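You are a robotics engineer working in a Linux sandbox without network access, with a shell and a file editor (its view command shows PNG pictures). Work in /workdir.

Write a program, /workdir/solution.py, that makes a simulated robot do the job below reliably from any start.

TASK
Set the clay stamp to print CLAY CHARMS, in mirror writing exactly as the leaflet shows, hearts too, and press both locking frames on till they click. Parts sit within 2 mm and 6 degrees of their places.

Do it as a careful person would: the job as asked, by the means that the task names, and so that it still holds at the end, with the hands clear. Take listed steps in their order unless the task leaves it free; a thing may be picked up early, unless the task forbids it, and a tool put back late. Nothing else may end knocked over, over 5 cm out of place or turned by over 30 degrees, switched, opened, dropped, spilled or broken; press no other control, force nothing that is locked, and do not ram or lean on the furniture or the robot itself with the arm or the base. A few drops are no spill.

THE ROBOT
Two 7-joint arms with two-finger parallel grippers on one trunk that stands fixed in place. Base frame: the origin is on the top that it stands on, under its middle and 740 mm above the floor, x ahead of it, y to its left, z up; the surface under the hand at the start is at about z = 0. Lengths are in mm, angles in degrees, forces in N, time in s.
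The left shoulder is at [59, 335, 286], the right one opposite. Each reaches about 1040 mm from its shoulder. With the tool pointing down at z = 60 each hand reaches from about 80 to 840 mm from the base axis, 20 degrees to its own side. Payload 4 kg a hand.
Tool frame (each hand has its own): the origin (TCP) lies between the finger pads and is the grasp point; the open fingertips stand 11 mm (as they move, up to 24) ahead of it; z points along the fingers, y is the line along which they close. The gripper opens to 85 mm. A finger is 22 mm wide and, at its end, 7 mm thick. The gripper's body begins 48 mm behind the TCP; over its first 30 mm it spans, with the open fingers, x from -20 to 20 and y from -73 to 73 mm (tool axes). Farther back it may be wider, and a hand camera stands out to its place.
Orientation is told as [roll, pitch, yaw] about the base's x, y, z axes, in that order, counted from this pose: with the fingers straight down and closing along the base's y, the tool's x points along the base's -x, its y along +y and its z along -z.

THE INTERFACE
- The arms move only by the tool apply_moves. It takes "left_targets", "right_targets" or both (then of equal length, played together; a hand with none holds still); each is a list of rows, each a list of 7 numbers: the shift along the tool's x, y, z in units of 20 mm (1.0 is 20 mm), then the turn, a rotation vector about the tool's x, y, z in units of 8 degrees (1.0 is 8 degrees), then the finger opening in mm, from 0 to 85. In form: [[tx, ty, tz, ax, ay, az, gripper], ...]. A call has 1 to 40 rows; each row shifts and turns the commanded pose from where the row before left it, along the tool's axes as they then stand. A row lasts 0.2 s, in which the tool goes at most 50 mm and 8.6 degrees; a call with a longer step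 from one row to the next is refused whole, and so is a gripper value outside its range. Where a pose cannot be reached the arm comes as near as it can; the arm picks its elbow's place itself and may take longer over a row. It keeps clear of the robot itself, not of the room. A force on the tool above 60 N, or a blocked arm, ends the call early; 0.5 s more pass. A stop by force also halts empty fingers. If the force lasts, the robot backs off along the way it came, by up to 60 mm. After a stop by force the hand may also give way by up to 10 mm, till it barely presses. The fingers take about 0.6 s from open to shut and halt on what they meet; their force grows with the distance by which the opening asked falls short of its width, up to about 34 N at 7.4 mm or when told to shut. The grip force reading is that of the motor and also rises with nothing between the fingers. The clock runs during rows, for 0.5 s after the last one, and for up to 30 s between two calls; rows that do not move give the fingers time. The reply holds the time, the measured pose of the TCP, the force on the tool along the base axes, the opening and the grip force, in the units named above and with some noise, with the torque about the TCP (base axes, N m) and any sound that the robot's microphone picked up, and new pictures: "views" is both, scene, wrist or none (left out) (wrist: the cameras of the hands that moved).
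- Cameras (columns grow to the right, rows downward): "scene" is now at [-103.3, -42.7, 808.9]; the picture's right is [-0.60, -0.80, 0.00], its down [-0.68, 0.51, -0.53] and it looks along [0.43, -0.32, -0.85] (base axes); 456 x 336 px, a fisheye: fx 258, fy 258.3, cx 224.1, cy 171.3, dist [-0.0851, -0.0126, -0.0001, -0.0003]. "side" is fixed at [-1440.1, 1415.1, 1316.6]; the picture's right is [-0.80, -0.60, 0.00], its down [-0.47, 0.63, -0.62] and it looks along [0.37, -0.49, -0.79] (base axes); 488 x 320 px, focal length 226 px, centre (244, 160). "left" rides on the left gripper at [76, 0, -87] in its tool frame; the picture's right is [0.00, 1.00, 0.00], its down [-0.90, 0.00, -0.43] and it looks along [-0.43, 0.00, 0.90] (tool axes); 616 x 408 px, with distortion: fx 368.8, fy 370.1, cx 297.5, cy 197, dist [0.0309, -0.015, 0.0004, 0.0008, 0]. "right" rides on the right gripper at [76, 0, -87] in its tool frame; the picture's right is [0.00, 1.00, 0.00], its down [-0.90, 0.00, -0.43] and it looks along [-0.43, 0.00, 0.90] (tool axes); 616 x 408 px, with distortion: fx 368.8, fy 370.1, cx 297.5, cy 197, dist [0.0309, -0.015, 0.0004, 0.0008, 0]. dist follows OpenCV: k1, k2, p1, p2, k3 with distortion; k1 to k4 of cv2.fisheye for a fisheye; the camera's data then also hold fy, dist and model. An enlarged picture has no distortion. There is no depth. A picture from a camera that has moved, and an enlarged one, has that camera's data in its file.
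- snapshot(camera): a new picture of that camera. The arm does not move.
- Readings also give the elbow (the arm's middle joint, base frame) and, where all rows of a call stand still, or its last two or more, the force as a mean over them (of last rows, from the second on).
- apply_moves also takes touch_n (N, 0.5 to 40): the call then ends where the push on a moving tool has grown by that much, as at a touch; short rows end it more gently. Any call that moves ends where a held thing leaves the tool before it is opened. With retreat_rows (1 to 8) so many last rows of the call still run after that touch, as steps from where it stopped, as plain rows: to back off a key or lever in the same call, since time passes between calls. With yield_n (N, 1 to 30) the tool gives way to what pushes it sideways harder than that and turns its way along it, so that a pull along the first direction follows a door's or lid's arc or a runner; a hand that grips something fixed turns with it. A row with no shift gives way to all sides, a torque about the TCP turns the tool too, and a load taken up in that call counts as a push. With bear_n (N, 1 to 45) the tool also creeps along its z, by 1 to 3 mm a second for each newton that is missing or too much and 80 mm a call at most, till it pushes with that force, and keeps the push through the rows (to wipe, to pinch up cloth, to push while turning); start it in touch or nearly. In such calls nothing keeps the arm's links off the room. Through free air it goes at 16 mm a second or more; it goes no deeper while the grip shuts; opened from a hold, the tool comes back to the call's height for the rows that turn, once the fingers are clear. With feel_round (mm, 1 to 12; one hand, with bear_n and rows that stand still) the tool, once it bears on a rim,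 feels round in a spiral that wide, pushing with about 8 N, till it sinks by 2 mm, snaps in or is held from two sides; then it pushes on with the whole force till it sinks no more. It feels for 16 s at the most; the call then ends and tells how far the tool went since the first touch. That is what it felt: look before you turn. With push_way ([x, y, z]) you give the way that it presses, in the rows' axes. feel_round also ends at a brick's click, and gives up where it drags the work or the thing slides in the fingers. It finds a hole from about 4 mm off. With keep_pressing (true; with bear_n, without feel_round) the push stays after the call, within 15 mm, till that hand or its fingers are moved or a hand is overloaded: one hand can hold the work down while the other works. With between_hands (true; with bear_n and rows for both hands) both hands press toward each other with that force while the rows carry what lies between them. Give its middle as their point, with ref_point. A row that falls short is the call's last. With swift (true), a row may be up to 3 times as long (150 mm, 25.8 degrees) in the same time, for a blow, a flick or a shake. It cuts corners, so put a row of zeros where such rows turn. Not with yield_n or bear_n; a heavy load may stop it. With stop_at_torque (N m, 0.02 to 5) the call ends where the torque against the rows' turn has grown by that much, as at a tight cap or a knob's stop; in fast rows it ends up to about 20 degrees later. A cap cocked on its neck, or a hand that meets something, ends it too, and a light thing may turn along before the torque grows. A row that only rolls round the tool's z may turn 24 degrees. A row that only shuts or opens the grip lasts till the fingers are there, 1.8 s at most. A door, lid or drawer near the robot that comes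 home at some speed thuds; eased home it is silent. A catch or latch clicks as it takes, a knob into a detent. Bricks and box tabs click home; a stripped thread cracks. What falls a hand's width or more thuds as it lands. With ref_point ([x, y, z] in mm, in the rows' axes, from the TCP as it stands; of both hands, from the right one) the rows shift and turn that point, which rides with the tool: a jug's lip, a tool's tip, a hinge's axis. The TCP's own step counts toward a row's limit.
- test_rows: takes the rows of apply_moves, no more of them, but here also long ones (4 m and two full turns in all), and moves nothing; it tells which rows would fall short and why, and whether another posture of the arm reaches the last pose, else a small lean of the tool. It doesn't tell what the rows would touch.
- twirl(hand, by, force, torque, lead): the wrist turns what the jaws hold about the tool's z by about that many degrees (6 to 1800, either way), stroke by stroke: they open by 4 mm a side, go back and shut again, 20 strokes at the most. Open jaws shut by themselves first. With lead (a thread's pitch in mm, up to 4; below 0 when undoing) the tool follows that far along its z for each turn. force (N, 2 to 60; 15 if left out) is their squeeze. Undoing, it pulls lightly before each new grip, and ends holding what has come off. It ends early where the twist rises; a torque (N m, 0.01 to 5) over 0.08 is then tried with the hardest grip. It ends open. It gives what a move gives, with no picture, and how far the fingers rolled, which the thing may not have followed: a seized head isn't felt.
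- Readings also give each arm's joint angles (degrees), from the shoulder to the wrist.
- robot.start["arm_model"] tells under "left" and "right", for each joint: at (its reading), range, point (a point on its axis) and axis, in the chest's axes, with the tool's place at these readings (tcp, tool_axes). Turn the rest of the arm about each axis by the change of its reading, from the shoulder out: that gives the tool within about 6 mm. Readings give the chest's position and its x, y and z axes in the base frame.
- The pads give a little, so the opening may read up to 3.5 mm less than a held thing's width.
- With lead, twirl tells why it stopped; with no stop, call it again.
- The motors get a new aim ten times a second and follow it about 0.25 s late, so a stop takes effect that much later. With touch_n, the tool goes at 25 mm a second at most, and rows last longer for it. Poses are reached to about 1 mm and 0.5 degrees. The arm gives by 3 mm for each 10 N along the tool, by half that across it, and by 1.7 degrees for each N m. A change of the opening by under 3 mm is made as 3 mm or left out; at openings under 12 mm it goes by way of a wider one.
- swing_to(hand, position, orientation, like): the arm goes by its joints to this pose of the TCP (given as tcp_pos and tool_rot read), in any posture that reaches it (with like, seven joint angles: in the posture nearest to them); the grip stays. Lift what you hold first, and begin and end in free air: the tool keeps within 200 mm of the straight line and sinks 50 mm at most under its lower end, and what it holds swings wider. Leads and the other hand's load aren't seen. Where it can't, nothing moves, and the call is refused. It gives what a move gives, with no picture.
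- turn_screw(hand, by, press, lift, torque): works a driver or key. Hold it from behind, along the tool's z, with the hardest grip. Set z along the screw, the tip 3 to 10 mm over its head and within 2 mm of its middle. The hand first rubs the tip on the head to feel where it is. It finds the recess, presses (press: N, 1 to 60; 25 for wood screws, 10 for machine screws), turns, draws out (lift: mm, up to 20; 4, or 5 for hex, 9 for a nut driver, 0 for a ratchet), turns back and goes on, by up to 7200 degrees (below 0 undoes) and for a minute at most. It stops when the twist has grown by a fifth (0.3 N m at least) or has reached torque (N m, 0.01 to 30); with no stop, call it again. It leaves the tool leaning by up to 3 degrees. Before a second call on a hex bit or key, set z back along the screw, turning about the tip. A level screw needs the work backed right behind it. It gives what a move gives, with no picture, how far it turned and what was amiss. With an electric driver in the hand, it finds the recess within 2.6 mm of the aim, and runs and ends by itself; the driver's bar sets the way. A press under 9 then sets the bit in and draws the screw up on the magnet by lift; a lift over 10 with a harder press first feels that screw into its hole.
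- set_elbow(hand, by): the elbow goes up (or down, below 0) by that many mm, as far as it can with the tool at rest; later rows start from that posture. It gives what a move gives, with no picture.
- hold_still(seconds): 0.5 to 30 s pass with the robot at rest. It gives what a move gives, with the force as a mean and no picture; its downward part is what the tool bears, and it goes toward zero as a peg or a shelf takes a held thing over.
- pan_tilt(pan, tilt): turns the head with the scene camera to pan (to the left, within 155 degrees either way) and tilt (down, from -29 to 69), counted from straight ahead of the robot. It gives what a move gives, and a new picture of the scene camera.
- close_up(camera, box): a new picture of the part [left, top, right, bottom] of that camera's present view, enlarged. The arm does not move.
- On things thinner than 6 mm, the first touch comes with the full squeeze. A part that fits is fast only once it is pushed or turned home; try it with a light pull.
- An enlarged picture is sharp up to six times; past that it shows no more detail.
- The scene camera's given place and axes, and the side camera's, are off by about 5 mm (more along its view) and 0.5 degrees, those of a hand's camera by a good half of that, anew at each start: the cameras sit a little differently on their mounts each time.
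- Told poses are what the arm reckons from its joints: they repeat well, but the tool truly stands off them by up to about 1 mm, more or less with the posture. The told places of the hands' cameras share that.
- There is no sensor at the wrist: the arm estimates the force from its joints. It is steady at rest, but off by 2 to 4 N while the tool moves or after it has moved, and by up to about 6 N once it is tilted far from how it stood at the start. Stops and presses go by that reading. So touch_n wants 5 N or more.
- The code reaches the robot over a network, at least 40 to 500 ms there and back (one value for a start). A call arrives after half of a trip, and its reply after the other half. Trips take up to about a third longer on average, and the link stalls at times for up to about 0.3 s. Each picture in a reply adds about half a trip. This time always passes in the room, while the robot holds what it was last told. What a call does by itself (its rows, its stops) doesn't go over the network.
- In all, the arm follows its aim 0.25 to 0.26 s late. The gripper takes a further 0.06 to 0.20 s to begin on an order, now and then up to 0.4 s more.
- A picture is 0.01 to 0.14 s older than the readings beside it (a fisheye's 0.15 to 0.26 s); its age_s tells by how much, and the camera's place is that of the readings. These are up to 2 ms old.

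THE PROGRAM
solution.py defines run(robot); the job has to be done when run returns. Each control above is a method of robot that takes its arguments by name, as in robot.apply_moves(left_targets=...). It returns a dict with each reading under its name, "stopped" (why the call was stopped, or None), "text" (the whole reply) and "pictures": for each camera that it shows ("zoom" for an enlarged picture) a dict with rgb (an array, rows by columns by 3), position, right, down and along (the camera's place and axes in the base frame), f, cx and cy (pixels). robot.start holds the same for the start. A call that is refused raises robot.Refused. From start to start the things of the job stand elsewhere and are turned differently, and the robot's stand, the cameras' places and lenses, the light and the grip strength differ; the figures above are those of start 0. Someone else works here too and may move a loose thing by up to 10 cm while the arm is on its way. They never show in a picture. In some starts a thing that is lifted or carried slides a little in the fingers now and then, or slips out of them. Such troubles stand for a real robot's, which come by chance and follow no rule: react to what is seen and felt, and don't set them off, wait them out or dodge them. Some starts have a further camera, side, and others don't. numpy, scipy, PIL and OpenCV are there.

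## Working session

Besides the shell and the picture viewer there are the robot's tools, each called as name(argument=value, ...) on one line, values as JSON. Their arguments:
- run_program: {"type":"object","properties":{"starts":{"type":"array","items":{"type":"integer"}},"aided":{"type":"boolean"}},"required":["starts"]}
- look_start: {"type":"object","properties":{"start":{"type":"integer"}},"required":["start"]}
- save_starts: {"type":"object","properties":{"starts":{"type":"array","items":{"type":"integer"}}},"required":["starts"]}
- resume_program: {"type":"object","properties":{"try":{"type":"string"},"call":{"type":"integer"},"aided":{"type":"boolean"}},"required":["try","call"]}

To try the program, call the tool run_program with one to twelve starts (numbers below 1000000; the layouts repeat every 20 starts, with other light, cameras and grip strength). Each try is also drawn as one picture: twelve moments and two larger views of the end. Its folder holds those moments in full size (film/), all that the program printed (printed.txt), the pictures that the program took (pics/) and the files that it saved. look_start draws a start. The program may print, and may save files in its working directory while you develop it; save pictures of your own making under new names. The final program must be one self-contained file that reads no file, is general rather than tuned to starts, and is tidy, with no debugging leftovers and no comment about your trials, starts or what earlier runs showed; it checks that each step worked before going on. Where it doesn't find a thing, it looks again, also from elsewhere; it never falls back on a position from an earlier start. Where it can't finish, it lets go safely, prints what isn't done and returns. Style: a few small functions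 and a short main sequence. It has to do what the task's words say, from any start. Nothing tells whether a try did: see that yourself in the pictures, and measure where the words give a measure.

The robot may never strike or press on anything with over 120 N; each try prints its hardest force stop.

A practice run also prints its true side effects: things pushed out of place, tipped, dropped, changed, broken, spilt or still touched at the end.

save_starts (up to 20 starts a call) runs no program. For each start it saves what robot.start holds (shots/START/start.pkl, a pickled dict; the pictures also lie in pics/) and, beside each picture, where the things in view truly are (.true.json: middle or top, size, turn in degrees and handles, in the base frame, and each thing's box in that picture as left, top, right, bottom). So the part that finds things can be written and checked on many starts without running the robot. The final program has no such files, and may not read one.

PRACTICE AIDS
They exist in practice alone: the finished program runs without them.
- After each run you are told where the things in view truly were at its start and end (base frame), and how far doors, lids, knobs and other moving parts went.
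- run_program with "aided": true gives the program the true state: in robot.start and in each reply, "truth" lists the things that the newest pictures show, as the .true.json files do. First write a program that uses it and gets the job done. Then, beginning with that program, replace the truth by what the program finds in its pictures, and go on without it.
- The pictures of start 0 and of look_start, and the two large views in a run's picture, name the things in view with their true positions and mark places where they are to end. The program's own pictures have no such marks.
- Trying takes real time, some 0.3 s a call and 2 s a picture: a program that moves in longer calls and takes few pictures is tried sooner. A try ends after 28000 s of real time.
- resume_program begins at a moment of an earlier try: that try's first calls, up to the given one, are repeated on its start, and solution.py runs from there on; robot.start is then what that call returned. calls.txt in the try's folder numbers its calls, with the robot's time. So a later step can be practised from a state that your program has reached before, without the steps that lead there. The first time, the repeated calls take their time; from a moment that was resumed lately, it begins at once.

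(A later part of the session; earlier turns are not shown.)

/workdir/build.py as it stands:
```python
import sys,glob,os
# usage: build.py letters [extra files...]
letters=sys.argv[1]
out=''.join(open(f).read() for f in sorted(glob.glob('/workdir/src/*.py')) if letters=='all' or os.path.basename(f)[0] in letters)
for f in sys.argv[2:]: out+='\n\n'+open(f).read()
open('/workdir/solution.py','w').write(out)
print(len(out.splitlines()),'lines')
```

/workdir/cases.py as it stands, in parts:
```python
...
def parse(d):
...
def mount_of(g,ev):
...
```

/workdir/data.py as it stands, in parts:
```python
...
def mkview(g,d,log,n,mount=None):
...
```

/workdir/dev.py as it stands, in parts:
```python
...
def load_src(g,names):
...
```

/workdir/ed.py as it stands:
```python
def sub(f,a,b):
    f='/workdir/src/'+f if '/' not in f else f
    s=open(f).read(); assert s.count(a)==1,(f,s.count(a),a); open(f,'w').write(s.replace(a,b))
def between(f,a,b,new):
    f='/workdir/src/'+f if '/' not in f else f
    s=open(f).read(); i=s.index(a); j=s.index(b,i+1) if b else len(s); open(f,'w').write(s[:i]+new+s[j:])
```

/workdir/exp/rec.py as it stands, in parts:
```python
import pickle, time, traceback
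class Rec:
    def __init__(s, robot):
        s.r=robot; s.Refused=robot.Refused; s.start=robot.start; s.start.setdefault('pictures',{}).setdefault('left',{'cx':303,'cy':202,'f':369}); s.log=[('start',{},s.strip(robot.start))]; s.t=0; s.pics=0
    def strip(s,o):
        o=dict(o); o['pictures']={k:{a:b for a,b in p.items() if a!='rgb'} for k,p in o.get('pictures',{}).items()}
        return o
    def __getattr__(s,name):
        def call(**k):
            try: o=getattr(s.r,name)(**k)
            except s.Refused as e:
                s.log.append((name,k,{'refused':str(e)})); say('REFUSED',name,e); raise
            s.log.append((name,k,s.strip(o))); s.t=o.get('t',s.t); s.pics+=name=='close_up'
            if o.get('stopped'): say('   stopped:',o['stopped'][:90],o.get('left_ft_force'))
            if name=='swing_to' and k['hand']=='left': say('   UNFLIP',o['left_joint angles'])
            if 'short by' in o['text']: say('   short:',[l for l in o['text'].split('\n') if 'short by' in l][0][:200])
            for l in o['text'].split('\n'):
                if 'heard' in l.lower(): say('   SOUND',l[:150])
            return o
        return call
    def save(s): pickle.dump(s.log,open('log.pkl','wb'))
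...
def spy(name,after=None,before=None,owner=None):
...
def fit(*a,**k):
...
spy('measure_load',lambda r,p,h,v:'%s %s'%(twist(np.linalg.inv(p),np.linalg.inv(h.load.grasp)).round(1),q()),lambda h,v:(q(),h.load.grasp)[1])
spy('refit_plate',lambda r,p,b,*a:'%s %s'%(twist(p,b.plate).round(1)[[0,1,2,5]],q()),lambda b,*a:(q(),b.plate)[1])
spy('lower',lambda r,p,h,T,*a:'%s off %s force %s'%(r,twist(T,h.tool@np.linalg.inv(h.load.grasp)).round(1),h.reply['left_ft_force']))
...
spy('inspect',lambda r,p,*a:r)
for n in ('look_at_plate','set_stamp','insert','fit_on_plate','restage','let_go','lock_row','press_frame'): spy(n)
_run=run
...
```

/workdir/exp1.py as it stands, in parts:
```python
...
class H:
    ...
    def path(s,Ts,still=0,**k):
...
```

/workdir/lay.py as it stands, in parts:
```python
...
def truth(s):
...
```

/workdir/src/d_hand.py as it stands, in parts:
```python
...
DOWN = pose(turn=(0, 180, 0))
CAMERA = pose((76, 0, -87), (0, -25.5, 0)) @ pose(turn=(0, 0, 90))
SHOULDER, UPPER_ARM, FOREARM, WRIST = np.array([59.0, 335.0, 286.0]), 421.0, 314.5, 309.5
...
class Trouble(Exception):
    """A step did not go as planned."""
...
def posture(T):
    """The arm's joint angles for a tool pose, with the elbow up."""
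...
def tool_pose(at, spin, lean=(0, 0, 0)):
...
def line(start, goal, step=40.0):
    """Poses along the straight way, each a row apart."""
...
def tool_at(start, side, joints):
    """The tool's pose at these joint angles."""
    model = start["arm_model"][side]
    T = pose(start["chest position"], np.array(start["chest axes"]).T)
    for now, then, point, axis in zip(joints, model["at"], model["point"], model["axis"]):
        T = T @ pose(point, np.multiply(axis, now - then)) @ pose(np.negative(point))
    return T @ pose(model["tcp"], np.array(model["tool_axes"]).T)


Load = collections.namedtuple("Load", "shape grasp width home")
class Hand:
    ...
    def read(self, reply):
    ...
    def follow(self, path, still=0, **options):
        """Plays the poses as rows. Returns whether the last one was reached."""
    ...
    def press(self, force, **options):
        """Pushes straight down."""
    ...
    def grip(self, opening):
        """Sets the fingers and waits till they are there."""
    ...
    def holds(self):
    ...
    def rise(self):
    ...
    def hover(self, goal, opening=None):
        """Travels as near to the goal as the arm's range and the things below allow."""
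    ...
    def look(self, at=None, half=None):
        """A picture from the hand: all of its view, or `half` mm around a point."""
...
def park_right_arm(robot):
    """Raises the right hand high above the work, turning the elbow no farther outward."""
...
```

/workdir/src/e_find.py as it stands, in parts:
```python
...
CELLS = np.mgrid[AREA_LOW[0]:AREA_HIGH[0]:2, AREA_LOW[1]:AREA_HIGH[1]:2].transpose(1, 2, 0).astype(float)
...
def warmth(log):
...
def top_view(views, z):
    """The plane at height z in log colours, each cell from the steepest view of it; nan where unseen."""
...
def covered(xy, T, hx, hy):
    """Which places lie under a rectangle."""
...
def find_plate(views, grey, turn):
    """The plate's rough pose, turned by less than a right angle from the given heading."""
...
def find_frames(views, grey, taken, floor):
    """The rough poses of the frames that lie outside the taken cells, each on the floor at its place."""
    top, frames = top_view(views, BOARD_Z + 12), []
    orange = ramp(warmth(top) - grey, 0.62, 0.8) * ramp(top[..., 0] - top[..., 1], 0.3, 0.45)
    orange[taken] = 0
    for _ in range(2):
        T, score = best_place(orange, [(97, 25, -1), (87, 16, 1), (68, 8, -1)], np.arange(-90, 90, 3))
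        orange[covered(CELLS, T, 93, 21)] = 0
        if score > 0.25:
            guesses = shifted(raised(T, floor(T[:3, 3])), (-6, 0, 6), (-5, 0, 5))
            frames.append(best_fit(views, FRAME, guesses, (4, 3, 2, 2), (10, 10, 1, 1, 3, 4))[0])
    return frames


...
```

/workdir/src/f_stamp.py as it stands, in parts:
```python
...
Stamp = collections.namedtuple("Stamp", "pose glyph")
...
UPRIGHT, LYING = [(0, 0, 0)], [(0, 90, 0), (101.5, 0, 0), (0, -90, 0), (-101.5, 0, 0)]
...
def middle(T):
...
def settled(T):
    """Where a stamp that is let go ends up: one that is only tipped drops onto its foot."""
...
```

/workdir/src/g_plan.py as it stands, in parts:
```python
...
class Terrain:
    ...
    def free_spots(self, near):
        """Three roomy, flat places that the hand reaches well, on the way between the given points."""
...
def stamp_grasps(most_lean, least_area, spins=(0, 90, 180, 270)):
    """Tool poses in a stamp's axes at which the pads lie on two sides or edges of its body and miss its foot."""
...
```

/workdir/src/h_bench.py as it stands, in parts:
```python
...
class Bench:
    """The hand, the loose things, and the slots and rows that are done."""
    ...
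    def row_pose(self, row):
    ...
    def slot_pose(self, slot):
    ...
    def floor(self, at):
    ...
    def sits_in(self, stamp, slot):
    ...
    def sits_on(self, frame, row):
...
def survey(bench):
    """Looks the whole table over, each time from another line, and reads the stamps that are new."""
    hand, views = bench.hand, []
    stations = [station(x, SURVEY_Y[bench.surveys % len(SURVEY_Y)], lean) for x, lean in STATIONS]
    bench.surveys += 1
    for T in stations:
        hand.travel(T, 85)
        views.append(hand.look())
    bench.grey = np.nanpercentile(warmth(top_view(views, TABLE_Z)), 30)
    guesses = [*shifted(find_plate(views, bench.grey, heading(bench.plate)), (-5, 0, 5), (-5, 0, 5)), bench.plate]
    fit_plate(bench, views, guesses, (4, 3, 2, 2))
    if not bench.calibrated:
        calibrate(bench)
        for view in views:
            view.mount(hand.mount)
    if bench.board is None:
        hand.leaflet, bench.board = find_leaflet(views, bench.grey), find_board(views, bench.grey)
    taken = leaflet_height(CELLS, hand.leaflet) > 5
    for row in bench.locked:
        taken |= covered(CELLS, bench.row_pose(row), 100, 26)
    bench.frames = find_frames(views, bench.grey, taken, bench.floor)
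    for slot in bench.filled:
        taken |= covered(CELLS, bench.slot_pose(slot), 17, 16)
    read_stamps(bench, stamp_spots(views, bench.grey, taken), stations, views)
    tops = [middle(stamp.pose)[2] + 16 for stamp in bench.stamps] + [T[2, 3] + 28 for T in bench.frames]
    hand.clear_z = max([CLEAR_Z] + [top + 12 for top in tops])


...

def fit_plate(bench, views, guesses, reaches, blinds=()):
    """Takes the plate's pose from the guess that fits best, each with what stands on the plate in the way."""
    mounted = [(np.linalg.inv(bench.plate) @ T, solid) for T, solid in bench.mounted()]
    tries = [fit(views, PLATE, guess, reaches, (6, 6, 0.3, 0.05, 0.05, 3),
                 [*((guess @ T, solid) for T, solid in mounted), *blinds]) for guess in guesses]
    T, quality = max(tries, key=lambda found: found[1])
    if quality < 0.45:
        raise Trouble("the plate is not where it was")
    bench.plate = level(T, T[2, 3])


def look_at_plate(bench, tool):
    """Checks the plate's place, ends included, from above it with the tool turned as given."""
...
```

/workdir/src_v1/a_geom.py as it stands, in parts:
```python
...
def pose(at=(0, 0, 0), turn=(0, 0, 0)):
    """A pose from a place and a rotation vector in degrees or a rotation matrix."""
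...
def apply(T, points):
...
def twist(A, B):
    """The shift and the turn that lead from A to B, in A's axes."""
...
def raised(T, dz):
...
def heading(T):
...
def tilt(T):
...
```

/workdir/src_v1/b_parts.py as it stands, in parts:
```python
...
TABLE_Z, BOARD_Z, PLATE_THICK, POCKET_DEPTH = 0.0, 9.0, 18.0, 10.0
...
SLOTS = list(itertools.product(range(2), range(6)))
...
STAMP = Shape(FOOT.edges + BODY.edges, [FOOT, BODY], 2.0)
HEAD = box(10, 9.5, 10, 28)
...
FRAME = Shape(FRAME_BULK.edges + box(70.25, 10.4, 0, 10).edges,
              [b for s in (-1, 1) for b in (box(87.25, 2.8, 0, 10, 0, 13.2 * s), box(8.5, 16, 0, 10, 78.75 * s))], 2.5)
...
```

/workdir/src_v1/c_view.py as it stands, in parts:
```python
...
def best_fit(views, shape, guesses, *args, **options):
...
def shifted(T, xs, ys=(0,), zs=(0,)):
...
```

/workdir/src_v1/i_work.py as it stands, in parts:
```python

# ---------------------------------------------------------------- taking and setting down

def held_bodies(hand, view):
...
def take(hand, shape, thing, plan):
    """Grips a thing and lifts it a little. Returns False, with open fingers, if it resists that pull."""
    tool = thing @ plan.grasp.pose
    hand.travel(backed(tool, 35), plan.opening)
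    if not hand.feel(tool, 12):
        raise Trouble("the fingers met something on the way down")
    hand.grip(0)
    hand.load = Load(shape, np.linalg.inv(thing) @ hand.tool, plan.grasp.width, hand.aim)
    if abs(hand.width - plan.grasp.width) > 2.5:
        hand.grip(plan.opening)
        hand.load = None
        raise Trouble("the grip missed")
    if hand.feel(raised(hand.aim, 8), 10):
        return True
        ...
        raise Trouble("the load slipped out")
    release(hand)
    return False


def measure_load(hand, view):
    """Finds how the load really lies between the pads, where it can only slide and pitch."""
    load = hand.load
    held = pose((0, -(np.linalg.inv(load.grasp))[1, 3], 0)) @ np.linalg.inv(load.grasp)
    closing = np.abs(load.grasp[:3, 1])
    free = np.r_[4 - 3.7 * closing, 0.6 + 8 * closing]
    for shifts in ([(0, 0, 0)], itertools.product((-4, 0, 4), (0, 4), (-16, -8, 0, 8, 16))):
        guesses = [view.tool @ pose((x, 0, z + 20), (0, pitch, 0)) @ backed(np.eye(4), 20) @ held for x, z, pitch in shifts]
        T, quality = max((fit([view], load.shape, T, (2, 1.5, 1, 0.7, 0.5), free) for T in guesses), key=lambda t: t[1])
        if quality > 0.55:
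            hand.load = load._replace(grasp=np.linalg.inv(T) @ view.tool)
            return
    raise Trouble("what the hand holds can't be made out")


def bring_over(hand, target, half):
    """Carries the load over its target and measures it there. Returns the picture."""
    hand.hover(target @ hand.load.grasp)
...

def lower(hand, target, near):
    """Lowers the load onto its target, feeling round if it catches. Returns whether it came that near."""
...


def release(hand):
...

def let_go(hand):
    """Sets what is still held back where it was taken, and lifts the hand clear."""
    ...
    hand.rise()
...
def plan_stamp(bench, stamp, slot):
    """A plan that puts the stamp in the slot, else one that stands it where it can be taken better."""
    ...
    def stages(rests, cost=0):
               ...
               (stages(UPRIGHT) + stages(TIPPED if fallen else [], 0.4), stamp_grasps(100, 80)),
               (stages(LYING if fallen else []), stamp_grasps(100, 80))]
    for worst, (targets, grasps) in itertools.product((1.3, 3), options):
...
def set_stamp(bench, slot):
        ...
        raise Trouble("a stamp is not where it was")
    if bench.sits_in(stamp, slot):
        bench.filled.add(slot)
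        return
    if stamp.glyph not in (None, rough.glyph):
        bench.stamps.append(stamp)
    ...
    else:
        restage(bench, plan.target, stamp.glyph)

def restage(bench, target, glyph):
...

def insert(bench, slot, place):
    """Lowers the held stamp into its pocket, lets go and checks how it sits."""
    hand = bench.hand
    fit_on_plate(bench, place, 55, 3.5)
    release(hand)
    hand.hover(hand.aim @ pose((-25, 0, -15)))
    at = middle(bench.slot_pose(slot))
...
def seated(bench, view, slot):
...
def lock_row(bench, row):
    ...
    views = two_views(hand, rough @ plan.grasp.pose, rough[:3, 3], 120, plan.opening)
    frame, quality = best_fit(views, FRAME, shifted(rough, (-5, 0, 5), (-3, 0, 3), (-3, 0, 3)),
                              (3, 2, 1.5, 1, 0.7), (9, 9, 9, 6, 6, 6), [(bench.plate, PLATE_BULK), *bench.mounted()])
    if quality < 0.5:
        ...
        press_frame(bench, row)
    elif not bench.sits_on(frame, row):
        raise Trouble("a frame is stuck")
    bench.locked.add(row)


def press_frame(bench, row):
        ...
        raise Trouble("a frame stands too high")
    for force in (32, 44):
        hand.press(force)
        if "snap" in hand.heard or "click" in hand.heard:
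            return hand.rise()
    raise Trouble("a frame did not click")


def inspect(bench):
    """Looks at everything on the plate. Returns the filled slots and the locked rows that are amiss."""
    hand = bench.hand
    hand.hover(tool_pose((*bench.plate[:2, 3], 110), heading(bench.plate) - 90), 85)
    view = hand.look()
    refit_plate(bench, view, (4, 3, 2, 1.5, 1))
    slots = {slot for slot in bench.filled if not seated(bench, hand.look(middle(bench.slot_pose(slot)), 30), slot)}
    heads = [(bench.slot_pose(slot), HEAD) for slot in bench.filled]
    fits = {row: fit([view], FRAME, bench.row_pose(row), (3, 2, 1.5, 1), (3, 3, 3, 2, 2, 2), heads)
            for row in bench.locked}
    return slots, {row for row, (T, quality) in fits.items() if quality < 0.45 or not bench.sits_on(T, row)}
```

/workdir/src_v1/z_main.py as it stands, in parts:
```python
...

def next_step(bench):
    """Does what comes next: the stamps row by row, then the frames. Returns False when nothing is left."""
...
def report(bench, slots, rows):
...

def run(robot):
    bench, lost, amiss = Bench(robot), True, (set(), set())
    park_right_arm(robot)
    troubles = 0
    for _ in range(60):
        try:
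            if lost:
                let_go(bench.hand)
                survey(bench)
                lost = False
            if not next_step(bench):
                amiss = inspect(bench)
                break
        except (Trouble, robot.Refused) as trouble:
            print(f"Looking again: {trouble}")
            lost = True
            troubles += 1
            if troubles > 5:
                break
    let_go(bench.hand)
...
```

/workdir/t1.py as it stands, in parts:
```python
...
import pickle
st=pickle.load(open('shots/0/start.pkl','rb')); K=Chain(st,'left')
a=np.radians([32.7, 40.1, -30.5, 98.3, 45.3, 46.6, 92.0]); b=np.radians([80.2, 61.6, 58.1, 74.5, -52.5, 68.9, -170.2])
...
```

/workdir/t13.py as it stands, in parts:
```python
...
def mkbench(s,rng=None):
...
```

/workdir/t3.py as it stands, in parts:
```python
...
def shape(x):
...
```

```bash
cd /workdir && python - <<'E'
from ed import *
f='i_work.py'
sub(f,'''    hand.load = Load(shape, np.linalg.inv(thing) @ hand.tool, plan.grasp.width, hand.aim)
    if abs(hand.width - plan.grasp.width) > 2.5:
        hand.grip(plan.opening)
        hand.load = None
        raise Trouble("the grip missed")
''','''    if not 0.62 * plan.grasp.width < hand.width < plan.grasp.width + 2.5:
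        hand.grip(plan.opening)
        raise Trouble("the grip missed")
    hand.load = Load(shape, np.linalg.inv(thing) @ hand.tool, round(hand.width), thing)
''')
between(f,'def measure_load','def lower','''def measure_load(hand, view):
    """Finds how the load really lies between the pads. It may have slid or pitched, the less the likelier."""
    load, best = hand.load, (0.3, None)
    held = pose((0, -np.linalg.inv(load.grasp)[1, 3], -15)) @ np.linalg.inv(load.grasp)
    reaches = (1.5, 1, 0.7, 0.5) if load.shape is STAMP else (4, 3, 2, 1, 0.7, 0.5)
    slides = np.array(list(itertools.product(range(-6, 7), (0, 3, 6, 9), range(-20, 21, 4))))
    for cost, (x, z, pitch) in sorted(zip(np.abs(slides) @ (0.04, 0.03, 0.01), slides.tolist())):
        if 1 - cost > best[0]:
            guess = view.tool @ pose((x, 0, z + 15), (0, pitch, 0)) @ held
            T, quality = fit([view], load.shape, guess, reaches, np.array([1, 1, 1, 2, 2, 2]) * reaches[0] / 1.5)
            best = max(best, (quality - cost, T), key=lambda found: found[0])
    if best[1] is None:
        raise Trouble("what the hand holds can't be made out")
    hand.load = load._replace(grasp=np.linalg.inv(best[1]) @ view.tool)


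''')
between(f,'def let_go','# ------','''def set_down(hand, target):
    hand.hover(target @ hand.load.grasp)
    lower(hand, target, np.inf)
    release(hand)


def let_go(hand):
    """Sets what is still held back where it was taken, and lifts the hand clear."""
    hand.grip(hand.opening)
    if hand.holds():
        set_down(hand, hand.load.home)
    hand.load = None
    hand.rise()


''')
sub(f,'''               (stages(LYING if fallen else []), stamp_grasps(100, 80))]''','''               (stages(LYING if fallen else []), stamp_grasps(100, 80)),
               (stages(UPRIGHT), stamp_grasps(100, 80, (43.5, 136.5, 223.5, 316.5)))]''')
sub(f,'''    if bench.sits_in(stamp, slot):
        bench.filled.add(slot)
        return
''','''    pockets = {other for other in SLOTS if bench.sits_in(stamp, other)}
    if pockets:
        bench.filled |= pockets
        return
''')
between(f,'''        restage(bench, plan.target, stamp.glyph)''','def insert','''        set_down(hand, plan.target)
        bench.stamps.append(Stamp(settled(plan.target), stamp.glyph))


def fit_on_plate(bench, place, half, near):
    """Measures the load over its place, which is given in the plate's axes, and brings it down there."""
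    hand = bench.hand
    look_at_plate(bench, bench.plate @ place @ hand.load.grasp)
    for _ in range(2):
        hand.hover(bench.plate @ place @ hand.load.grasp)
        view = hand.look(apply(hand.tool, (0, 0, 35)), half)
        measure_load(hand, view)
        fit_plate(bench, [view], [bench.plate], (1.5, 1, 0.7), held_bodies(hand, view))
        if lower(hand, bench.plate @ place, near):
            return release(hand)
    raise Trouble("a part won't go into its place")


''')
sub(f,'''    fit_on_plate(bench, place, 55, 3.5)
    release(hand)
''','''    fit_on_plate(bench, place, 55, 3.5)
''')
sub(f,'''120, 4)
        release(hand)
''','''120, 4)
''')
sub(f,'''shifted(rough, (-5, 0, 5), (-3, 0, 3), (-3, 0, 3)),
                              (3, 2, 1.5, 1, 0.7)''','''shifted(rough, (-5, 0, 5), (-4, 0, 4), (-8, -4, 0, 4, 8, 16)),
                              (3, 2, 1.5, 1.2, 1.2)''')
between(f,'''    for force in (32, 44):''',None,'''    for force in (32, 44):
        hand.press(force)
        if "snap" in hand.heard or "click" in hand.heard:
            bench.locked.add(row)
            break
    hand.follow(line(hand.aim, raised(hand.aim, 10), 5))
    if row not in bench.locked:
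        raise Trouble("a frame did not click")


def inspect(bench):
    """Looks at the plate from above its two halves. Returns the filled slots and locked rows that look amiss."""
    hand, slots, rows = bench.hand, set(bench.filled), set(bench.locked)
    heads = [(bench.slot_pose(slot), HEAD) for slot in bench.filled]
    for x in (0, -45, 45):
        if slots or rows:
            hand.hover(tool_pose(apply(bench.plate, (x, 28, 100)), heading(bench.plate) - 90), 85)
            view = hand.look()
            fit_plate(bench, [view], shifted(bench.plate, (-4, 0, 4), (-3, 0, 3)), (3, 2, 1.5, 1))
            slots = {slot for slot in slots if not seated(bench, hand.look(middle(bench.slot_pose(slot)), 30), slot)}
            fits = {row: fit([view], FRAME, bench.row_pose(row), (3, 2, 1.5, 1), (3, 3, 3, 2, 2, 2), heads) for row in rows}
            rows = {row for row, (T, quality) in fits.items() if quality < 0.45 or not bench.sits_on(T, row)}
    return slots, rows
''')
sub(f,'''    elif not bench.sits_on(frame, row):
        raise Trouble("a frame is stuck")
    bench.locked.add(row)
''','''    elif bench.sits_on(frame, row):
        bench.locked.add(row)
    else:
        raise Trouble("a frame is stuck")
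''')
between('z_main.py','def run(robot)',None,'''def run(robot):
    bench, lost, troubles, amiss = Bench(robot), True, 0, (set(), set())
    park_right_arm(robot)
    for _ in range(MOST_STEPS):
        try:
            if lost:
                let_go(bench.hand)
                if troubles > MOST_TROUBLES:
                    break
                survey(bench)
                lost = False
            if not next_step(bench):
                amiss = inspect(bench)
                break
        except (Trouble, robot.Refused) as trouble:
            print(f"Looking again: {trouble}")
            lost, troubles = True, troubles + 1
    report(bench, *amiss)
''')
sub('z_main.py','''def next_step''','''MOST_STEPS, MOST_TROUBLES = 70, 12


def next_step''')
s=open('exp/rec.py').read()
s=s.replace("spy('refit_plate',lambda r,p,b,*a:","spy('fit_plate',lambda r,p,b,*a:").replace("'restage'","'set_down'")
s=s.replace("s.start.setdefault('pictures',{})","[s.start.setdefault(k,v) for k,v in MODEL.items()]; s.start.setdefault('pictures',{})")
import pickle
st=pickle.load(open('shots/0/start.pkl','rb'))
import json
def plain(o): return json.loads(json.dumps(o,default=lambda a:a.tolist()))
s=s.replace("class Rec:","MODEL=%r\nclass Rec:"%{'arm_model':plain(st['arm_model'])},1)
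open('exp/rec.py','w').write(s)
E
python - <<'E'
import sys; sys.path.insert(0,'/workdir')
from dev import *
load_src(globals(),'abcd')
T=tool_pose(apply(pose((470,-40,9),(0,0,180)),(0,28,100)),90); print(T[:3,3],(T@CAMERA)[:3,3],posture(T))
st=pickle.load(open('/workdir/shots/0/start.pkl','rb'))
for T in (tool_pose((470,-40,100),90),tool_pose((200,-100,100),30,(10,20,0)),tool_pose((800,100,60),200,(0,-40,0))):
    print(twist(T,tool_at(st,'left',posture(T))))
E
```

```text
[470. -68. 109.] [ 470. -144.  196.] [44.44 46.24  0.   74.06  0.   59.7  45.56]
[ 5.44  0.12  0.32 -0.01  0.   -0.02]
[ 2.8  -4.25 -0.58  0.    0.01 -0.02]
[-2.14  5.06  0.42  0.01 -0.   -0.02]
```

```bash
cd /workdir && python - <<'E'
from ed import *
sub('i_work.py','(x, 28, 100)','(x, -28, 100)')
sub('z_main.py','''                amiss = inspect(bench)
''','''                amiss = inspect(bench)
                bench.hand.hover(raised(bench.hand.aim, 150))
''')
E
cat > t26.py <<'E'
from cases import *
load_src(globals(),'abcdefgh')
def brief(T): return '(%.1f %.1f %.1f h%.1f t%.1f)'%(*T[:3,3],heading(T),tilt(T))
_fit=fit; Q=[0]
def fit(*a,**k):
    r=_fit(*a,**k); Q[0]=max(Q[0],r[1]); return r
for d in sys.argv[1:]:
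    log=pickle.load(open(d+'/log.pkl','rb')); ev=parse(d); mount=mount_of(globals(),ev)
    b=Bench.__new__(Bench); b.filled=set(); b.locked=set(); b.board=pose((470,-40,0)); b.plate=pose(turn=(0,0,180)); first=True
    high=[i for i in range(len(log)) if log[i][0]=='close_up' and log[i][1]['box']==[0,0,616,408] and log[i][2]['pictures']['zoom']['position'][2]>330]
    for n,what,rest in ev:
        if what=='plan_stamp': slot=eval(rest[:6])
        if what=='plan_frame': row=int(rest[0])
        if what=='SOUND' and 'snap' in rest: b.locked.add(row)
        if what=='seated' and rest.startswith('True'): b.filled.add(slot)
        if what=='survey':
            views=[mkview(globals(),d,log,i,np.eye(4) if first else mount) for i in [i for i in high if i<n][-4:]]
            grey=np.nanpercentile(warmth(top_view(views,0)),30); Q[0]=0; t=time.time()
            rough=find_plate(views,grey,heading(b.plate))
            try: fit_plate(b,views,[*shifted(rough,(-5,0,5),(-5,0,5)),b.plate],(4,3,2,2))
            except Trouble as e: print(e)
            q=Q[0]; taken=np.zeros(CELLS.shape[:2],bool)
            for r in sorted(b.locked)[:-1]: taken|=covered(CELLS,b.row_pose(r),100,26)
            fr=find_frames(views,grey,taken,b.floor)
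            print(d[-7:],n,len(b.filled),b.locked,'rough %.0f %.0f %.0f'%(*rough[:2,3],heading(rough)),brief(b.plate),'q%.2f'%q,[brief(T) for T in fr],'%.1fs'%(time.time()-t)); first=False
E
OMP_NUM_THREADS=1 python t26.py runs/017_start19 runs/017_start2 runs/017_start3 runs/017_start5 runs/017_start18 runs/017_start14
```

```text
start19 52 0 set() rough 472 -36 178 (471.9 -36.2 8.9 h180.0 t0.0) q0.64 ['(471.1 73.1 8.9 h0.5 t1.9)', '(380.3 -168.9 8.3 h17.8 t1.0)'] 4.4s
start19 341 10 set() rough 470 -36 178 (469.7 -36.9 9.0 h180.0 t0.0) q0.80 ['(469.7 72.6 8.8 h0.0 t0.1)', '(378.4 -170.7 8.8 h17.9 t0.6)'] 4.6s
start19 445 12 set() rough 470 -38 178 (470.6 -37.4 9.0 h180.0 t0.0) q0.55 ['(469.8 72.7 9.1 h0.1 t0.8)', '(470.6 -63.3 26.9 h-0.0 t0.4)'] 4.9s
the plate is not where it was
start19 522 12 set() rough 468 -38 178 (470.6 -37.4 9.0 h180.0 t0.0) q0.41 ['(470.2 -63.1 27.0 h-0.2 t0.3)', '(470.2 -10.9 26.9 h-0.0 t0.6)'] 4.8s
start19 546 12 set() rough 468 -36 -178 (469.3 -36.4 9.0 h-179.8 t0.0) q0.59 ['(469.9 -11.4 27.0 h0.1 t0.6)', '(469.8 -63.3 27.0 h-0.0 t0.7)'] 4.6s
start19 572 12 set() rough 468 -38 178 (469.5 -37.5 9.1 h180.0 t0.0) q0.60 ['(470.1 -63.2 27.0 h0.0 t0.3)', '(470.2 -11.4 26.8 h-0.0 t0.2)'] 4.9s
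_start2 49 0 set() rough 472 -42 178 (472.7 -41.7 8.9 h-179.9 t0.0) q0.74 ['(471.4 67.8 8.9 h0.6 t1.5)', '(539.7 -185.2 9.2 h-21.0 t1.4)'] 4.4s
_start2 395 12 set() rough 472 -40 178 (471.8 -40.8 9.0 h179.1 t0.0) q0.52 ['(471.8 68.5 9.1 h0.1 t0.3)', '(472.5 -72.8 26.9 h-0.1 t0.6)'] 4.8s
_start2 425 12 set() rough 472 -42 -179 (471.7 -42.0 8.9 h-179.8 t0.0) q0.46 ['(470.3 69.8 9.2 h0.6 t0.6)', '(472.5 -67.5 26.6 h-0.0 t2.8)'] 4.8s
_start2 446 12 set() rough 472 -42 178 (471.8 -41.4 9.0 h179.7 t0.0) q0.53 ['(471.3 62.5 8.8 h0.1 t0.5)', '(472.2 -67.8 27.1 h-0.0 t0.4)'] 4.8s
_start2 553 12 set() rough 472 -40 178 (472.4 -41.3 9.0 h-180.0 t0.0) q0.62 ['(571.2 77.0 9.7 h-3.6 t0.4)', '(472.7 -68.0 27.0 h0.2 t0.8)'] 4.4s
_start2 601 12 set() rough 470 -42 178 (471.8 -42.1 9.0 h-179.8 t0.0) q0.50 ['(471.9 -14.8 26.9 h0.6 t0.3)', '(472.0 -67.7 26.9 h0.1 t0.3)'] 4.5s
_start3 48 0 set() rough 522 -40 178 (523.1 -39.6 8.9 h-179.9 t0.0) q0.72 ['(523.6 70.0 9.3 h-0.1 t0.6)', '(465.3 -154.6 9.0 h8.1 t0.4)'] 4.6s
_start3 285 8 set() rough 520 -38 178 (520.5 -40.1 8.9 h-179.9 t0.0) q0.86 ['(520.7 70.2 9.4 h0.1 t0.4)', '(462.2 -154.5 9.3 h8.1 t0.8)'] 4.7s
_start3 441 12 set() rough 522 -40 178 (521.7 -40.5 9.0 h180.0 t0.0) q0.95 ['(521.2 70.1 9.1 h0.5 t1.2)', '(463.4 -155.0 9.6 h7.7 t0.9)'] 5.4s
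_start3 468 12 set() rough 522 -40 178 (521.6 -40.2 9.0 h179.9 t0.0) q0.89 ['(521.4 70.0 9.5 h-0.1 t0.3)', '(462.8 -155.0 9.4 h7.6 t0.5)'] 5.1s
_start3 543 12 set() rough 520 -40 -178 (521.1 -40.5 9.0 h179.9 t0.0) q0.68 ['(521.0 70.1 9.5 h0.2 t0.6)', '(518.3 -68.9 26.9 h2.2 t1.0)'] 5.1s
_start3 569 12 set() rough 522 -40 -178 (521.8 -40.6 9.1 h179.9 t0.0) q0.67 ['(521.1 70.2 9.0 h0.4 t1.3)', '(521.3 -66.6 26.6 h-0.2 t0.9)'] 5.0s
_start5 44 0 set() rough 474 -36 -178 (473.6 -36.7 9.0 h-178.8 t0.0) q0.59 ['(471.1 72.7 8.6 h1.8 t2.4)', '(437.2 -184.5 9.2 h49.4 t2.1)'] 5.1s
_start5 278 8 set() rough 474 -34 179 (474.4 -34.9 9.1 h-178.8 t0.0) q0.75 ['(471.7 74.5 9.0 h1.3 t0.7)', '(439.3 -184.9 9.1 h51.7 t3.2)'] 4.4s
_start5 296 8 set() rough 474 -36 -177 (474.7 -35.2 9.0 h-178.7 t0.0) q0.72 ['(471.8 74.5 9.3 h1.2 t0.8)', '(440.7 -184.6 8.5 h52.2 t4.1)'] 4.7s
_start5 314 8 set() rough 474 -36 -177 (474.5 -35.1 9.1 h-178.7 t0.0) q0.75 ['(472.0 74.6 9.0 h1.1 t0.3)', '(440.7 -184.3 8.9 h52.5 t4.7)'] 4.8s
_start5 495 12 set() rough 474 -32 179 (475.0 -34.6 9.1 h-178.9 t0.0) q0.59 ['(472.1 74.6 9.0 h1.3 t0.6)', '(469.7 -61.5 27.0 h1.0 t0.4)'] 5.0s
_start5 522 12 set() rough 474 -36 179 (474.9 -35.0 9.2 h-178.9 t0.0) q0.61 ['(471.7 74.8 9.3 h1.3 t0.9)', '(475.8 -61.1 27.3 h1.2 t0.2)'] 4.9s
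start18 54 0 set() rough 548 -24 174 (547.6 -24.4 9.0 h174.5 t0.0) q0.60 ['(522.8 71.6 8.8 h0.1 t0.4)', '(576.5 -175.8 8.7 h-30.9 t0.4)'] 4.3s
start18 97 0 set() rough 546 -24 176 (545.3 -24.5 9.0 h174.4 t0.0) q0.68 ['(520.2 71.1 9.0 h-0.2 t0.3)', '(575.2 -175.8 9.0 h-30.3 t0.7)'] 4.3s
start18 141 1 set() rough 544 -26 176 (545.2 -25.4 9.0 h174.6 t0.0) q0.60 ['(519.9 71.3 9.4 h-0.2 t0.8)', '(574.1 -176.8 9.1 h-30.7 t0.7)'] 4.3s
start18 163 1 set() rough 544 -26 177 (545.2 -25.0 9.0 h174.6 t0.0) q0.65 ['(520.0 71.1 9.2 h-0.1 t0.1)', '(574.1 -176.5 9.0 h-30.8 t0.4)'] 4.6s
start18 185 1 set() rough 544 -24 177 (545.3 -24.5 9.0 h174.5 t0.0) q0.71 ['(520.2 70.9 9.0 h-0.2 t0.3)', '(575.0 -175.8 9.0 h-30.4 t0.5)'] 4.8s
start18 204 1 set() rough 544 -26 177 (545.1 -25.4 9.0 h174.6 t0.0) q0.63 ['(519.7 71.2 9.4 h-0.2 t0.7)', '(573.8 -176.8 9.3 h-30.7 t0.5)'] 4.6s
start14 45 0 set() rough 496 -50 -170 (496.7 -50.5 9.0 h-169.4 t0.0) q0.55 ['(471.4 67.7 9.1 h0.5 t1.8)', '(471.1 -146.0 9.3 h-0.1 t1.9)'] 4.4s
```

```bash
cd /workdir && python - <<'E'
from ed import *
sub('e_find.py','''            guesses = shifted(raised(T, floor(T[:3, 3])), (-6, 0, 6), (-5, 0, 5))
            frames.append(best_fit(views, FRAME, guesses, (4, 3, 2, 2), (10, 10, 1, 1, 3, 4))[0])
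''','''            frames.append(fit(views, FRAME, raised(T, floor(T[:3, 3])), (5, 4, 3, 2, 2), (10, 10, 1, 1, 3, 4))[0])
''')
sub('h_bench.py','def fit_plate(bench, views, guesses, reaches, blinds=()):','def fit_plate(bench, views, guesses, reaches, blinds=(), least=0.45):')
sub('h_bench.py','''    if quality < 0.45:
        raise Trouble("the plate is not where it was")
    bench.plate = level''','''    if quality < least:
        raise Trouble("the plate is not where it was")
    bench.plate = level''')
sub('h_bench.py','fit_plate(bench, views, guesses, (4, 3, 2, 2))','fit_plate(bench, views, guesses, (4, 3, 2, 2), least=0.3)')
E
OMP_NUM_THREADS=1 python t26.py runs/017_start2 runs/017_start3 runs/017_start5 | cut -c1-12,60-; python build.py all exp/rec.py; cat t13.py | head -50
```

```text
_start2 49 0.9 t0.0) q0.74 ['(471.4 68.3 9.0 h0.2 t1.7)', '(536.3 -184.0 9.1 h-20.7 t0.9)'] 3.8s
_start2 395 9.1 t0.0) q0.52 ['(471.8 68.5 9.1 h0.1 t0.3)', '(472.6 -77.0 27.0 h0.7 t0.2)'] 4.2s
_start2 425 179.8 t0.0) q0.46 ['(470.3 66.2 9.1 h2.1 t0.2)', '(471.9 -67.6 27.1 h-0.1 t0.5)'] 4.0s
_start2 446 9.7 t0.0) q0.53 ['(471.2 69.4 8.8 h-0.3 t0.4)', '(472.2 -67.8 27.1 h-0.0 t0.4)'] 4.0s
_start2 553 80.0 t0.0) q0.62 ['(571.2 77.0 9.7 h-3.6 t0.4)', '(472.6 -72.6 26.9 h0.2 t0.7)'] 4.2s
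_start2 601 79.8 t0.0) q0.50 ['(471.9 -14.8 26.9 h0.7 t0.3)', '(472.1 -67.7 27.0 h0.1 t0.3)'] 4.1s
_start3 48 0.9 t0.0) q0.72 ['(523.6 70.0 9.3 h-0.1 t0.6)', '(465.0 -154.4 9.3 h7.8 t0.4)'] 3.8s
_start3 285 9.9 t0.0) q0.86 ['(520.7 70.2 9.4 h0.1 t0.4)', '(461.3 -148.1 8.9 h7.8 t0.9)'] 3.7s
_start3 441 0.0 t0.0) q0.95 ['(521.2 70.1 9.1 h0.5 t1.2)', '(463.4 -155.0 9.6 h7.7 t0.9)'] 5.5s
_start3 468 9.9 t0.0) q0.89 ['(521.4 70.1 9.5 h-0.1 t0.3)', '(462.8 -154.9 9.4 h7.6 t0.5)'] 4.5s
_start3 543 79.9 t0.0) q0.68 ['(521.0 70.1 9.5 h0.2 t0.6)', '(521.1 -73.5 27.0 h1.2 t0.9)'] 4.2s
_start3 569 79.9 t0.0) q0.67 ['(521.1 70.2 9.0 h0.4 t1.3)', '(525.3 -66.7 27.2 h-0.2 t1.0)'] 4.2s
_start5 44 08.8 t0.0) q0.59 ['(471.2 70.3 8.7 h-1.3 t2.5)', '(440.6 -182.7 9.3 h50.9 t2.0)'] 3.8s
_start5 278 8.8 t0.0) q0.75 ['(471.7 74.5 9.0 h1.3 t0.7)', '(441.3 -182.3 9.2 h51.6 t3.0)'] 4.0s
_start5 296 78.7 t0.0) q0.72 ['(471.6 71.9 9.1 h-1.1 t0.5)', '(440.7 -184.6 8.5 h52.2 t4.1)'] 4.1s
_start5 314 78.7 t0.0) q0.75 ['(472.0 74.6 9.1 h1.1 t0.4)', '(440.8 -184.3 8.8 h52.4 t4.6)'] 3.8s
_start5 495 78.9 t0.0) q0.59 ['(472.1 74.6 9.0 h1.3 t0.5)', '(475.7 -67.2 27.1 h0.3 t0.9)'] 4.0s
_start5 522 78.9 t0.0) q0.61 ['(471.7 72.7 9.1 h-0.6 t1.2)', '(475.8 -61.1 27.3 h1.2 t0.2)'] 4.0s
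1364 lines
from lay import *
load_src(globals(),'abcdefghi')
def mkbench(s,rng=None):
    b=Bench.__new__(Bench); b.filled=set(); b.locked=set(); b.stamps=[]; b.frames=[]
    class H: pass
    b.hand=H(); b.board=pose((470,-30,0)); b.plate=pose((470,-40,9),(0,0,180)); b.hand.leaflet=np.array([646,-204.]); b.hand.aim=tool_pose((470,-40,100),180)
    for t in truth(s):
        c=np.array(t['centre']); n=t['name'].split()
        if t['size'][0]==180: b.plate=pose((*c[:2],9),(0,0,t['yaw']))
        elif t['size'][0]==800: b.board=pose((*c[:2],0),(0,0,t['yaw']))
        elif n[-1]=='frame': b.frames.append(pose(c-(0,0,5),(0,0,t['yaw'])))
        elif n[-1]=='stamp':
            g=n[1].upper() if n[0]=='letter' else '*'
            yaw=t['yaw'] if rng is None else rng.uniform(0,360)
            rest={0:(0,0,0),90:(0,90,0),101:(101.5,0,0)}.get(t['tilt'],(t['tilt'],0,0))
            T=pose(c,(0,0,yaw))@pose(turn=rest)@pose(-STAMP_MIDDLE)
            b.stamps.append(Stamp(T,g))
    return b
if __name__=='__main__':
  for s in eval(sys.argv[1]):
    b=mkbench(s); out=[]; t0=time.time(); tm=0
    for slot in SLOTS:
        g=LAYOUT[slot[0]][slot[1]]
        for k in range(5):
            c=[x for x in b.stamps if x.glyph==g]
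            if not c: out.append(g+'?'); b.filled.add(slot); break
            st=min(c,key=lambda x:tilt(x.pose)*10+gap(x.pose,b.plate)); t1=time.time()
            try: plan,direct=plan_stamp(b,st,slot)
            except Trouble as e: out.append('%s FAIL %s'%(g,st.pose[:3,3])); break
            tm=max(tm,time.time()-t1)
            b.stamps=[x for x in b.stamps if x is not st]
            lean=tilt(st.pose@plan.grasp.pose@DOWN); b.hand.aim=plan.target@plan.grasp.pose
            out.append('%s%s%.1f%s'%(g,'' if direct else '>%d>'%tilt(plan.target),plan.cost,'/%d'%lean if lean>2 else ''))
            if direct: b.filled.add(slot); break
            b.stamps.append(Stamp(settled(plan.target),g))
    print(s,' '.join(out),'| %.0fs max %.1f'%(time.time()-t0,tm),flush=True)
```

```bash
cd /workdir && python - <<'E'
from ed import *
sub('e_find.py','top, frames = top_view(views, BOARD_Z + 12), []','top, frames = top_view(views, BOARD_Z + 6), []')
sub('e_find.py','(68, 8, -1)], np.arange(-90, 90, 3))','(68, 8, -1)], np.arange(-90, 90, 2))')
sub('e_find.py','''            frames.append(fit(views, FRAME, raised(T, floor(T[:3, 3])), (5, 4, 3, 2, 2), (10, 10, 1, 1, 3, 4))[0])
''','''            ray = min((view.eye - T[:3, 3] for view in views), key=np.linalg.norm)
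            T = pose(ray / ray[2] * (floor(T[:3, 3]) - BOARD_Z)) @ raised(T, BOARD_Z)
            frames.append(best_fit(views, FRAME, shifted(T, (-3, 3), (-2, 0, 2)), (3, 3, 2, 2), (9, 9, 1, 1, 3, 4))[0])
''')
E
OMP_NUM_THREADS=1 python t26.py runs/017_start2 runs/017_start3 runs/017_start5 | cut -c1-12,70-; python build.py all exp/rec.py
cat > t27.py <<'E'
from t13 import *
b=mkbench(18); b.stamps=[s for s in b.stamps if s.glyph!='Y']
for x,y,h in ((883,-24,-70),(900,-100,20),(905,60,-65),(860,-150,10)):
    st=Stamp(pose((x,y,9),(0,0,h)),'Y'); t=time.time()
    try: p,direct=plan_stamp(b,st,(0,1)); print(x,y,p.cost,p.grasp.width,p.opening,tilt(st.pose@p.grasp.pose@DOWN),posture(st.pose@p.grasp.pose),p.target[:3,3],posture(p.target@p.grasp.pose),time.time()-t)
    except Trouble as e: print(x,y,e,time.time()-t)
E
OMP_NUM_THREADS=1 python t27.py
```

```text
_start2 49 00.74 ['(472.8 68.3 8.7 h-0.2 t0.3)', '(539.6 -185.2 9.2 h-20.9 t1.3)'] 4.8s
_start2 395 q0.52 ['(471.7 68.5 9.0 h0.1 t0.3)', '(472.5 -68.0 27.1 h-0.4 t0.7)'] 4.4s
_start2 425 ) q0.46 ['(470.3 69.0 9.3 h-0.2 t0.6)', '(471.9 -67.6 27.1 h-0.1 t0.5)'] 5.7s
_start2 446 q0.53 ['(471.1 69.8 8.8 h0.2 t0.4)', '(472.2 -67.8 27.1 h-0.0 t0.4)'] 5.7s
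_start2 553  q0.62 ['(571.2 77.0 9.7 h-3.6 t0.4)', '(472.5 -67.9 27.0 h0.0 t0.6)'] 5.8s
_start2 601  q0.50 ['(471.9 -16.0 26.9 h0.1 t0.3)', '(472.0 -67.6 26.8 h0.1 t0.3)'] 5.8s
_start3 48 00.72 ['(522.6 70.0 9.4 h0.3 t1.2)', '(464.8 -154.3 9.3 h7.7 t0.7)'] 5.4s
_start3 285 q0.86 ['(523.1 70.1 9.0 h-0.0 t0.8)', '(465.4 -154.0 9.4 h7.5 t0.0)'] 5.5s
_start3 441 q0.95 ['(521.2 70.1 9.1 h0.5 t1.3)', '(463.4 -155.0 9.6 h7.7 t0.9)'] 5.8s
_start3 468 q0.89 ['(521.4 70.0 9.5 h-0.1 t0.3)', '(462.8 -154.9 9.4 h7.7 t0.4)'] 5.3s
_start3 543  q0.68 ['(523.5 70.0 9.0 h-0.0 t0.6)', '(521.0 -66.9 26.9 h-0.7 t0.9)'] 5.8s
_start3 569  q0.67 ['(521.0 70.2 9.1 h0.4 t1.2)', '(521.8 -66.7 27.3 h-0.2 t0.6)'] 5.9s
_start5 44 0q0.59 ['(471.6 72.6 9.0 h0.5 t3.1)', '(439.1 -185.3 9.0 h51.7 t3.1)'] 5.4s
_start5 278 q0.75 ['(471.7 74.5 9.0 h1.3 t0.6)', '(439.2 -184.9 9.1 h51.7 t3.2)'] 5.8s
_start5 296  q0.72 ['(471.7 74.5 9.4 h1.3 t0.8)', '(440.8 -184.6 8.5 h52.2 t4.0)'] 5.6s
_start5 314  q0.75 ['(472.0 74.6 9.0 h1.1 t0.3)', '(440.7 -184.3 8.9 h52.4 t4.7)'] 5.7s
_start5 495  q0.59 ['(468.8 74.5 9.1 h1.5 t1.7)', '(475.6 -61.3 27.1 h0.7 t0.8)'] 5.5s
_start5 522  q0.61 ['(471.7 74.8 9.3 h1.3 t0.9)', '(475.8 -61.1 27.3 h1.2 t0.2)'] 5.8s
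1366 lines
883 -24 3.521431647812435 20 32 59.999999999999986 [ 39.7   88.92   0.    20.71  66.56  54.58 -93.75] [665. 180.   0.] [-11.74  62.78   0.    99.33 -97.24  56.   159.39] 1.284247875213623
900 -100 a stamp can't be reached 2.2558884620666504
905 60 2.7977183374667387 20 32 49.999999999999986 [ 32.13  84.88   0.    20.6   51.68  55.1  -80.75] [665. 180.   0.] [  36.64   56.4     0.    100.06   91.77   44.72 -148.59] 0.7688760757446289
860 -150 2.1245507427063908 28 40 39.99999999999999 [30.51 80.65  0.   22.3  -3.19 37.13  4.83] [ 435. -125.    9.] [  67.81   47.66    0.    107.63   92.23   31.5  -139.46] 1.271111249923706
```

```bash
cd /workdir && python - <<'E'
from ed import *
between('g_plan.py','    def free_spots','@functools','''    def free_spots(self, near):
        """Roomy, flat places on the way between the given points: three that the hand reaches well, one far out."""
        floor = np.minimum(self.height, BOARD_Z + 1).round()
        flat = (floor <= BOARD_Z) & (cv2.morphologyEx(floor, cv2.MORPH_GRADIENT, np.ones((3, 3))) == 0)
        room = cv2.distanceTransform(flat.astype(np.uint8), cv2.DIST_L2, 5)[::5, ::5]
        xy, spots = self.xy[::5, ::5], []
        score = np.minimum(room, 55) - 0.03 * sum(np.linalg.norm(xy - p[:2], axis=2) for p in near)
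        score[np.abs(xy[..., 1]) > 200] = -np.inf
        for radius, leeway in ((530, 100), (530, 100), (530, 100), (740, 40)):
            ring = np.abs(np.linalg.norm(xy - SHOULDER[:2], axis=2) - radius) < leeway
            i, j = np.unravel_index(np.where(ring, score, -np.inf).argmax(), score.shape)
            spots.append(np.r_[xy[i, j], floor[5 * i, 5 * j]])
            score[np.linalg.norm(xy - xy[i, j], axis=2) < 100] = -np.inf
        return spots


''')
E
cat > t27.py <<'E'
from t13 import *
b=mkbench(0); b.stamps=[]; rng=np.random.default_rng(0)
for x in eval(sys.argv[1]):
  row=''
  for y in range(200,-261,-60):
    s=''
    for h in (0,30,60):
        st=Stamp(pose((x,y,b.floor(np.array([x,y,0.]))),(0,0,h+rng.choice([0,90,180,270]))),'Y')
        try: p,direct=plan_stamp(b,st,(0,1)); s+='D' if direct else 'd' if p.grasp.width>25 else 'r'
        except Trouble as e: s+='X'
    row+=' '+s
  print(x,row,flush=True)
E
(OMP_NUM_THREADS=1 python t27.py "(780,830,870,910,950)" > o1.txt &  OMP_NUM_THREADS=1 python t27.py "(40,80,120,170,250)" > o2.txt; wait); echo "y:  200 140  80  20 -40 -100 -160 -220"; cat o2.txt o1.txt; python - <<'E'
from lay import *
import numpy as np
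P=np.array([t['centre'] for s in range(20) for t in truth(s) if t['name'].endswith('stamp')])
r=np.hypot(P[:,0]-59,P[:,1]-335); print(P[np.argsort(-r)[:8]].round().tolist(), P[np.argsort(P[:,0])[:6]].round().tolist(),P[:,1].min(),P[:,1].max())
E
```

```text
y:  200 140  80  20 -40 -100 -160 -220
40  drr rDr rXd XXX dXX DDD DDD drD
80  rrr rDD DrD DDD DDD DDD DDD rrD
120  rrr DDD DDD DDD DDD DDD DDD DDD
170  DDD DDD DDD DDD DDD DDD DDD DDD
250  DDD DDD DDD DDD DDD DDD DDD DDD
780  DDD DDD DDD DDD DDD rrr rrr XXX
830  DDD DDD DrD rrr rrr rrr rrr XXX
870  DrD rrr rrr rrr rrr rrr drX XXX
910  rrr rrr rrr rrr rrr rdX ddX XXX
950  rrr rdr rdr rXX rXr XXX XXX XXX
[[849.0, -97.0, 23.0], [883.0, -25.0, 23.0], [894.0, 37.0, 23.0], [794.0, -156.0, 23.0], [793.0, -146.0, 23.0], [773.0, -171.0, 23.0], [806.0, -102.0, 23.0], [811.0, -89.0, 23.0]] [[92.0, 45.0, 23.0], [104.0, -19.0, 23.0], [115.0, 17.0, 23.0], [117.0, 26.0, 23.0], [122.0, -9.0, 23.0], [124.0, 47.0, 23.0]] -213.0 154.0
```

```bash
cd /workdir && python build.py all exp/rec.py && python -c "import ast;ast.parse(open('solution.py').read())"
```

```text
1367 lines
```

resume_program(try="010_start17", call=403)

```text
start 17: the program crashed; ended at 668 s after 11 calls; force stops 0; side effects: none; picture: runs/018_start17/film.png
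truly, at the start (base frame, mm): steel stamp plate middle [470.0, -40.0, 22.0], turned 180.0 degrees; heart stamp middle [652.0, -21.0, 23.0], turned 113.0 degrees; letter c stamp middle [194.0, -83.0, 23.0], turned -97.0 degrees; letter l stamp middle [125.0, -77.0, 23.0], turned -128.0 degrees; letter a stamp middle [611.0, -50.0, 23.0], turned -15.0 degrees; letter y stamp middle [731.0, -171.0, 23.0], turned -71.0 degrees; heart stamp middle [324.0, 142.0, 10.0], turned -25.0 degrees; letter c stamp middle [314.0, -35.0, 23.0], turned -113.0 degrees; letter h stamp middle [834.0, 30.0, 23.0], turned -152.0 degrees; letter a stamp middle [625.0, -100.0, 23.0], turned -173.0 degrees; letter r stamp middle [309.0, -206.0, 11.0], turned 23.0 degrees; letter m stamp middle [626.0, 54.0, 23.0], turned -40.0 degrees; letter s stamp middle [125.0, 117.0, 23.0], turned -102.0 degrees; locking frame middle [470.0, -145.0, 14.0], turned -180.0 degrees; locking frame middle [470.0, 70.0, 14.0], turned -180.0 degrees; stamp ware board middle [470.0, -30.0, 5.0], turned 180.0 degrees
truly, at the end (base frame, mm): steel stamp plate middle [470.0, -40.0, 22.0], turned -180.0 degrees; letter c stamp middle [411.0, -14.0, 31.0], turned 180.0 degrees; letter l stamp middle [458.0, -66.0, 31.0], turned -180.0 degrees; heart stamp middle [411.0, -66.0, 31.0], turned -180.0 degrees; letter c stamp middle [435.0, -66.0, 31.0], turned 180.0 degrees; letter h stamp middle [435.0, -14.0, 31.0], turned -180.0 degrees; letter a stamp middle [458.0, -14.0, 31.0], turned -179.0 degrees; locking frame middle [470.0, -145.0, 14.0], turned -180.0 degrees; locking frame middle [470.0, 70.0, 14.0], turned -180.0 degrees; letter t stamp middle [250.0, -100.0, 23.0], turned -6.0 degrees; stamp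 ware board middle [470.0, -30.0, 5.0], turned -180.0 degrees
calls 12 pics 4 sim 668 real 15
Traceback (most recent call last):
  File "solution.py", line 1365, in run
    try: _run(REC)
         ~~~~^^^^^
  File "solution.py", line 1291, in run
    survey(bench)
    ~~~~~~^^^^^^^
  File "solution.py", line 1333, in g
    try: r=f(*a,**k)
           ~^^^^^^^^
  File "solution.py", line 918, in survey
    fit_plate(bench, views, guesses, (4, 3, 2, 2), least=0.3)
    ~~~~~~~~~^^^^^^^^^^^^^^^^^^^^^^^^^^^^^^^^^^^^^^^^^^^^^^^^
  File "solution.py", line 1332, in g
    pre=before(*a,**k) if before else None
        ~~~~~~^^^^^^^^
TypeError: <lambda>() got an unexpected keyword argument 'least'
```

```bash
cd /workdir && python - <<'E'
s=open('exp/rec.py').read()
s=s.replace("spy('fit_plate',lambda r,p,b,*a:","spy('fit_plate',lambda r,p,b,*a,**k:").replace("lambda b,*a:(q(),b.plate)[1])","lambda b,*a,**k:(q(),b.plate)[1])")
s=s.replace("twist(p,b.plate).round(1)[[0,1,2,5]]","twist(p,b.plate).round(1)[[0,1,2,5]]")
open('exp/rec.py','w').write(s)
E
python build.py all exp/rec.py
```

```text
1367 lines
```

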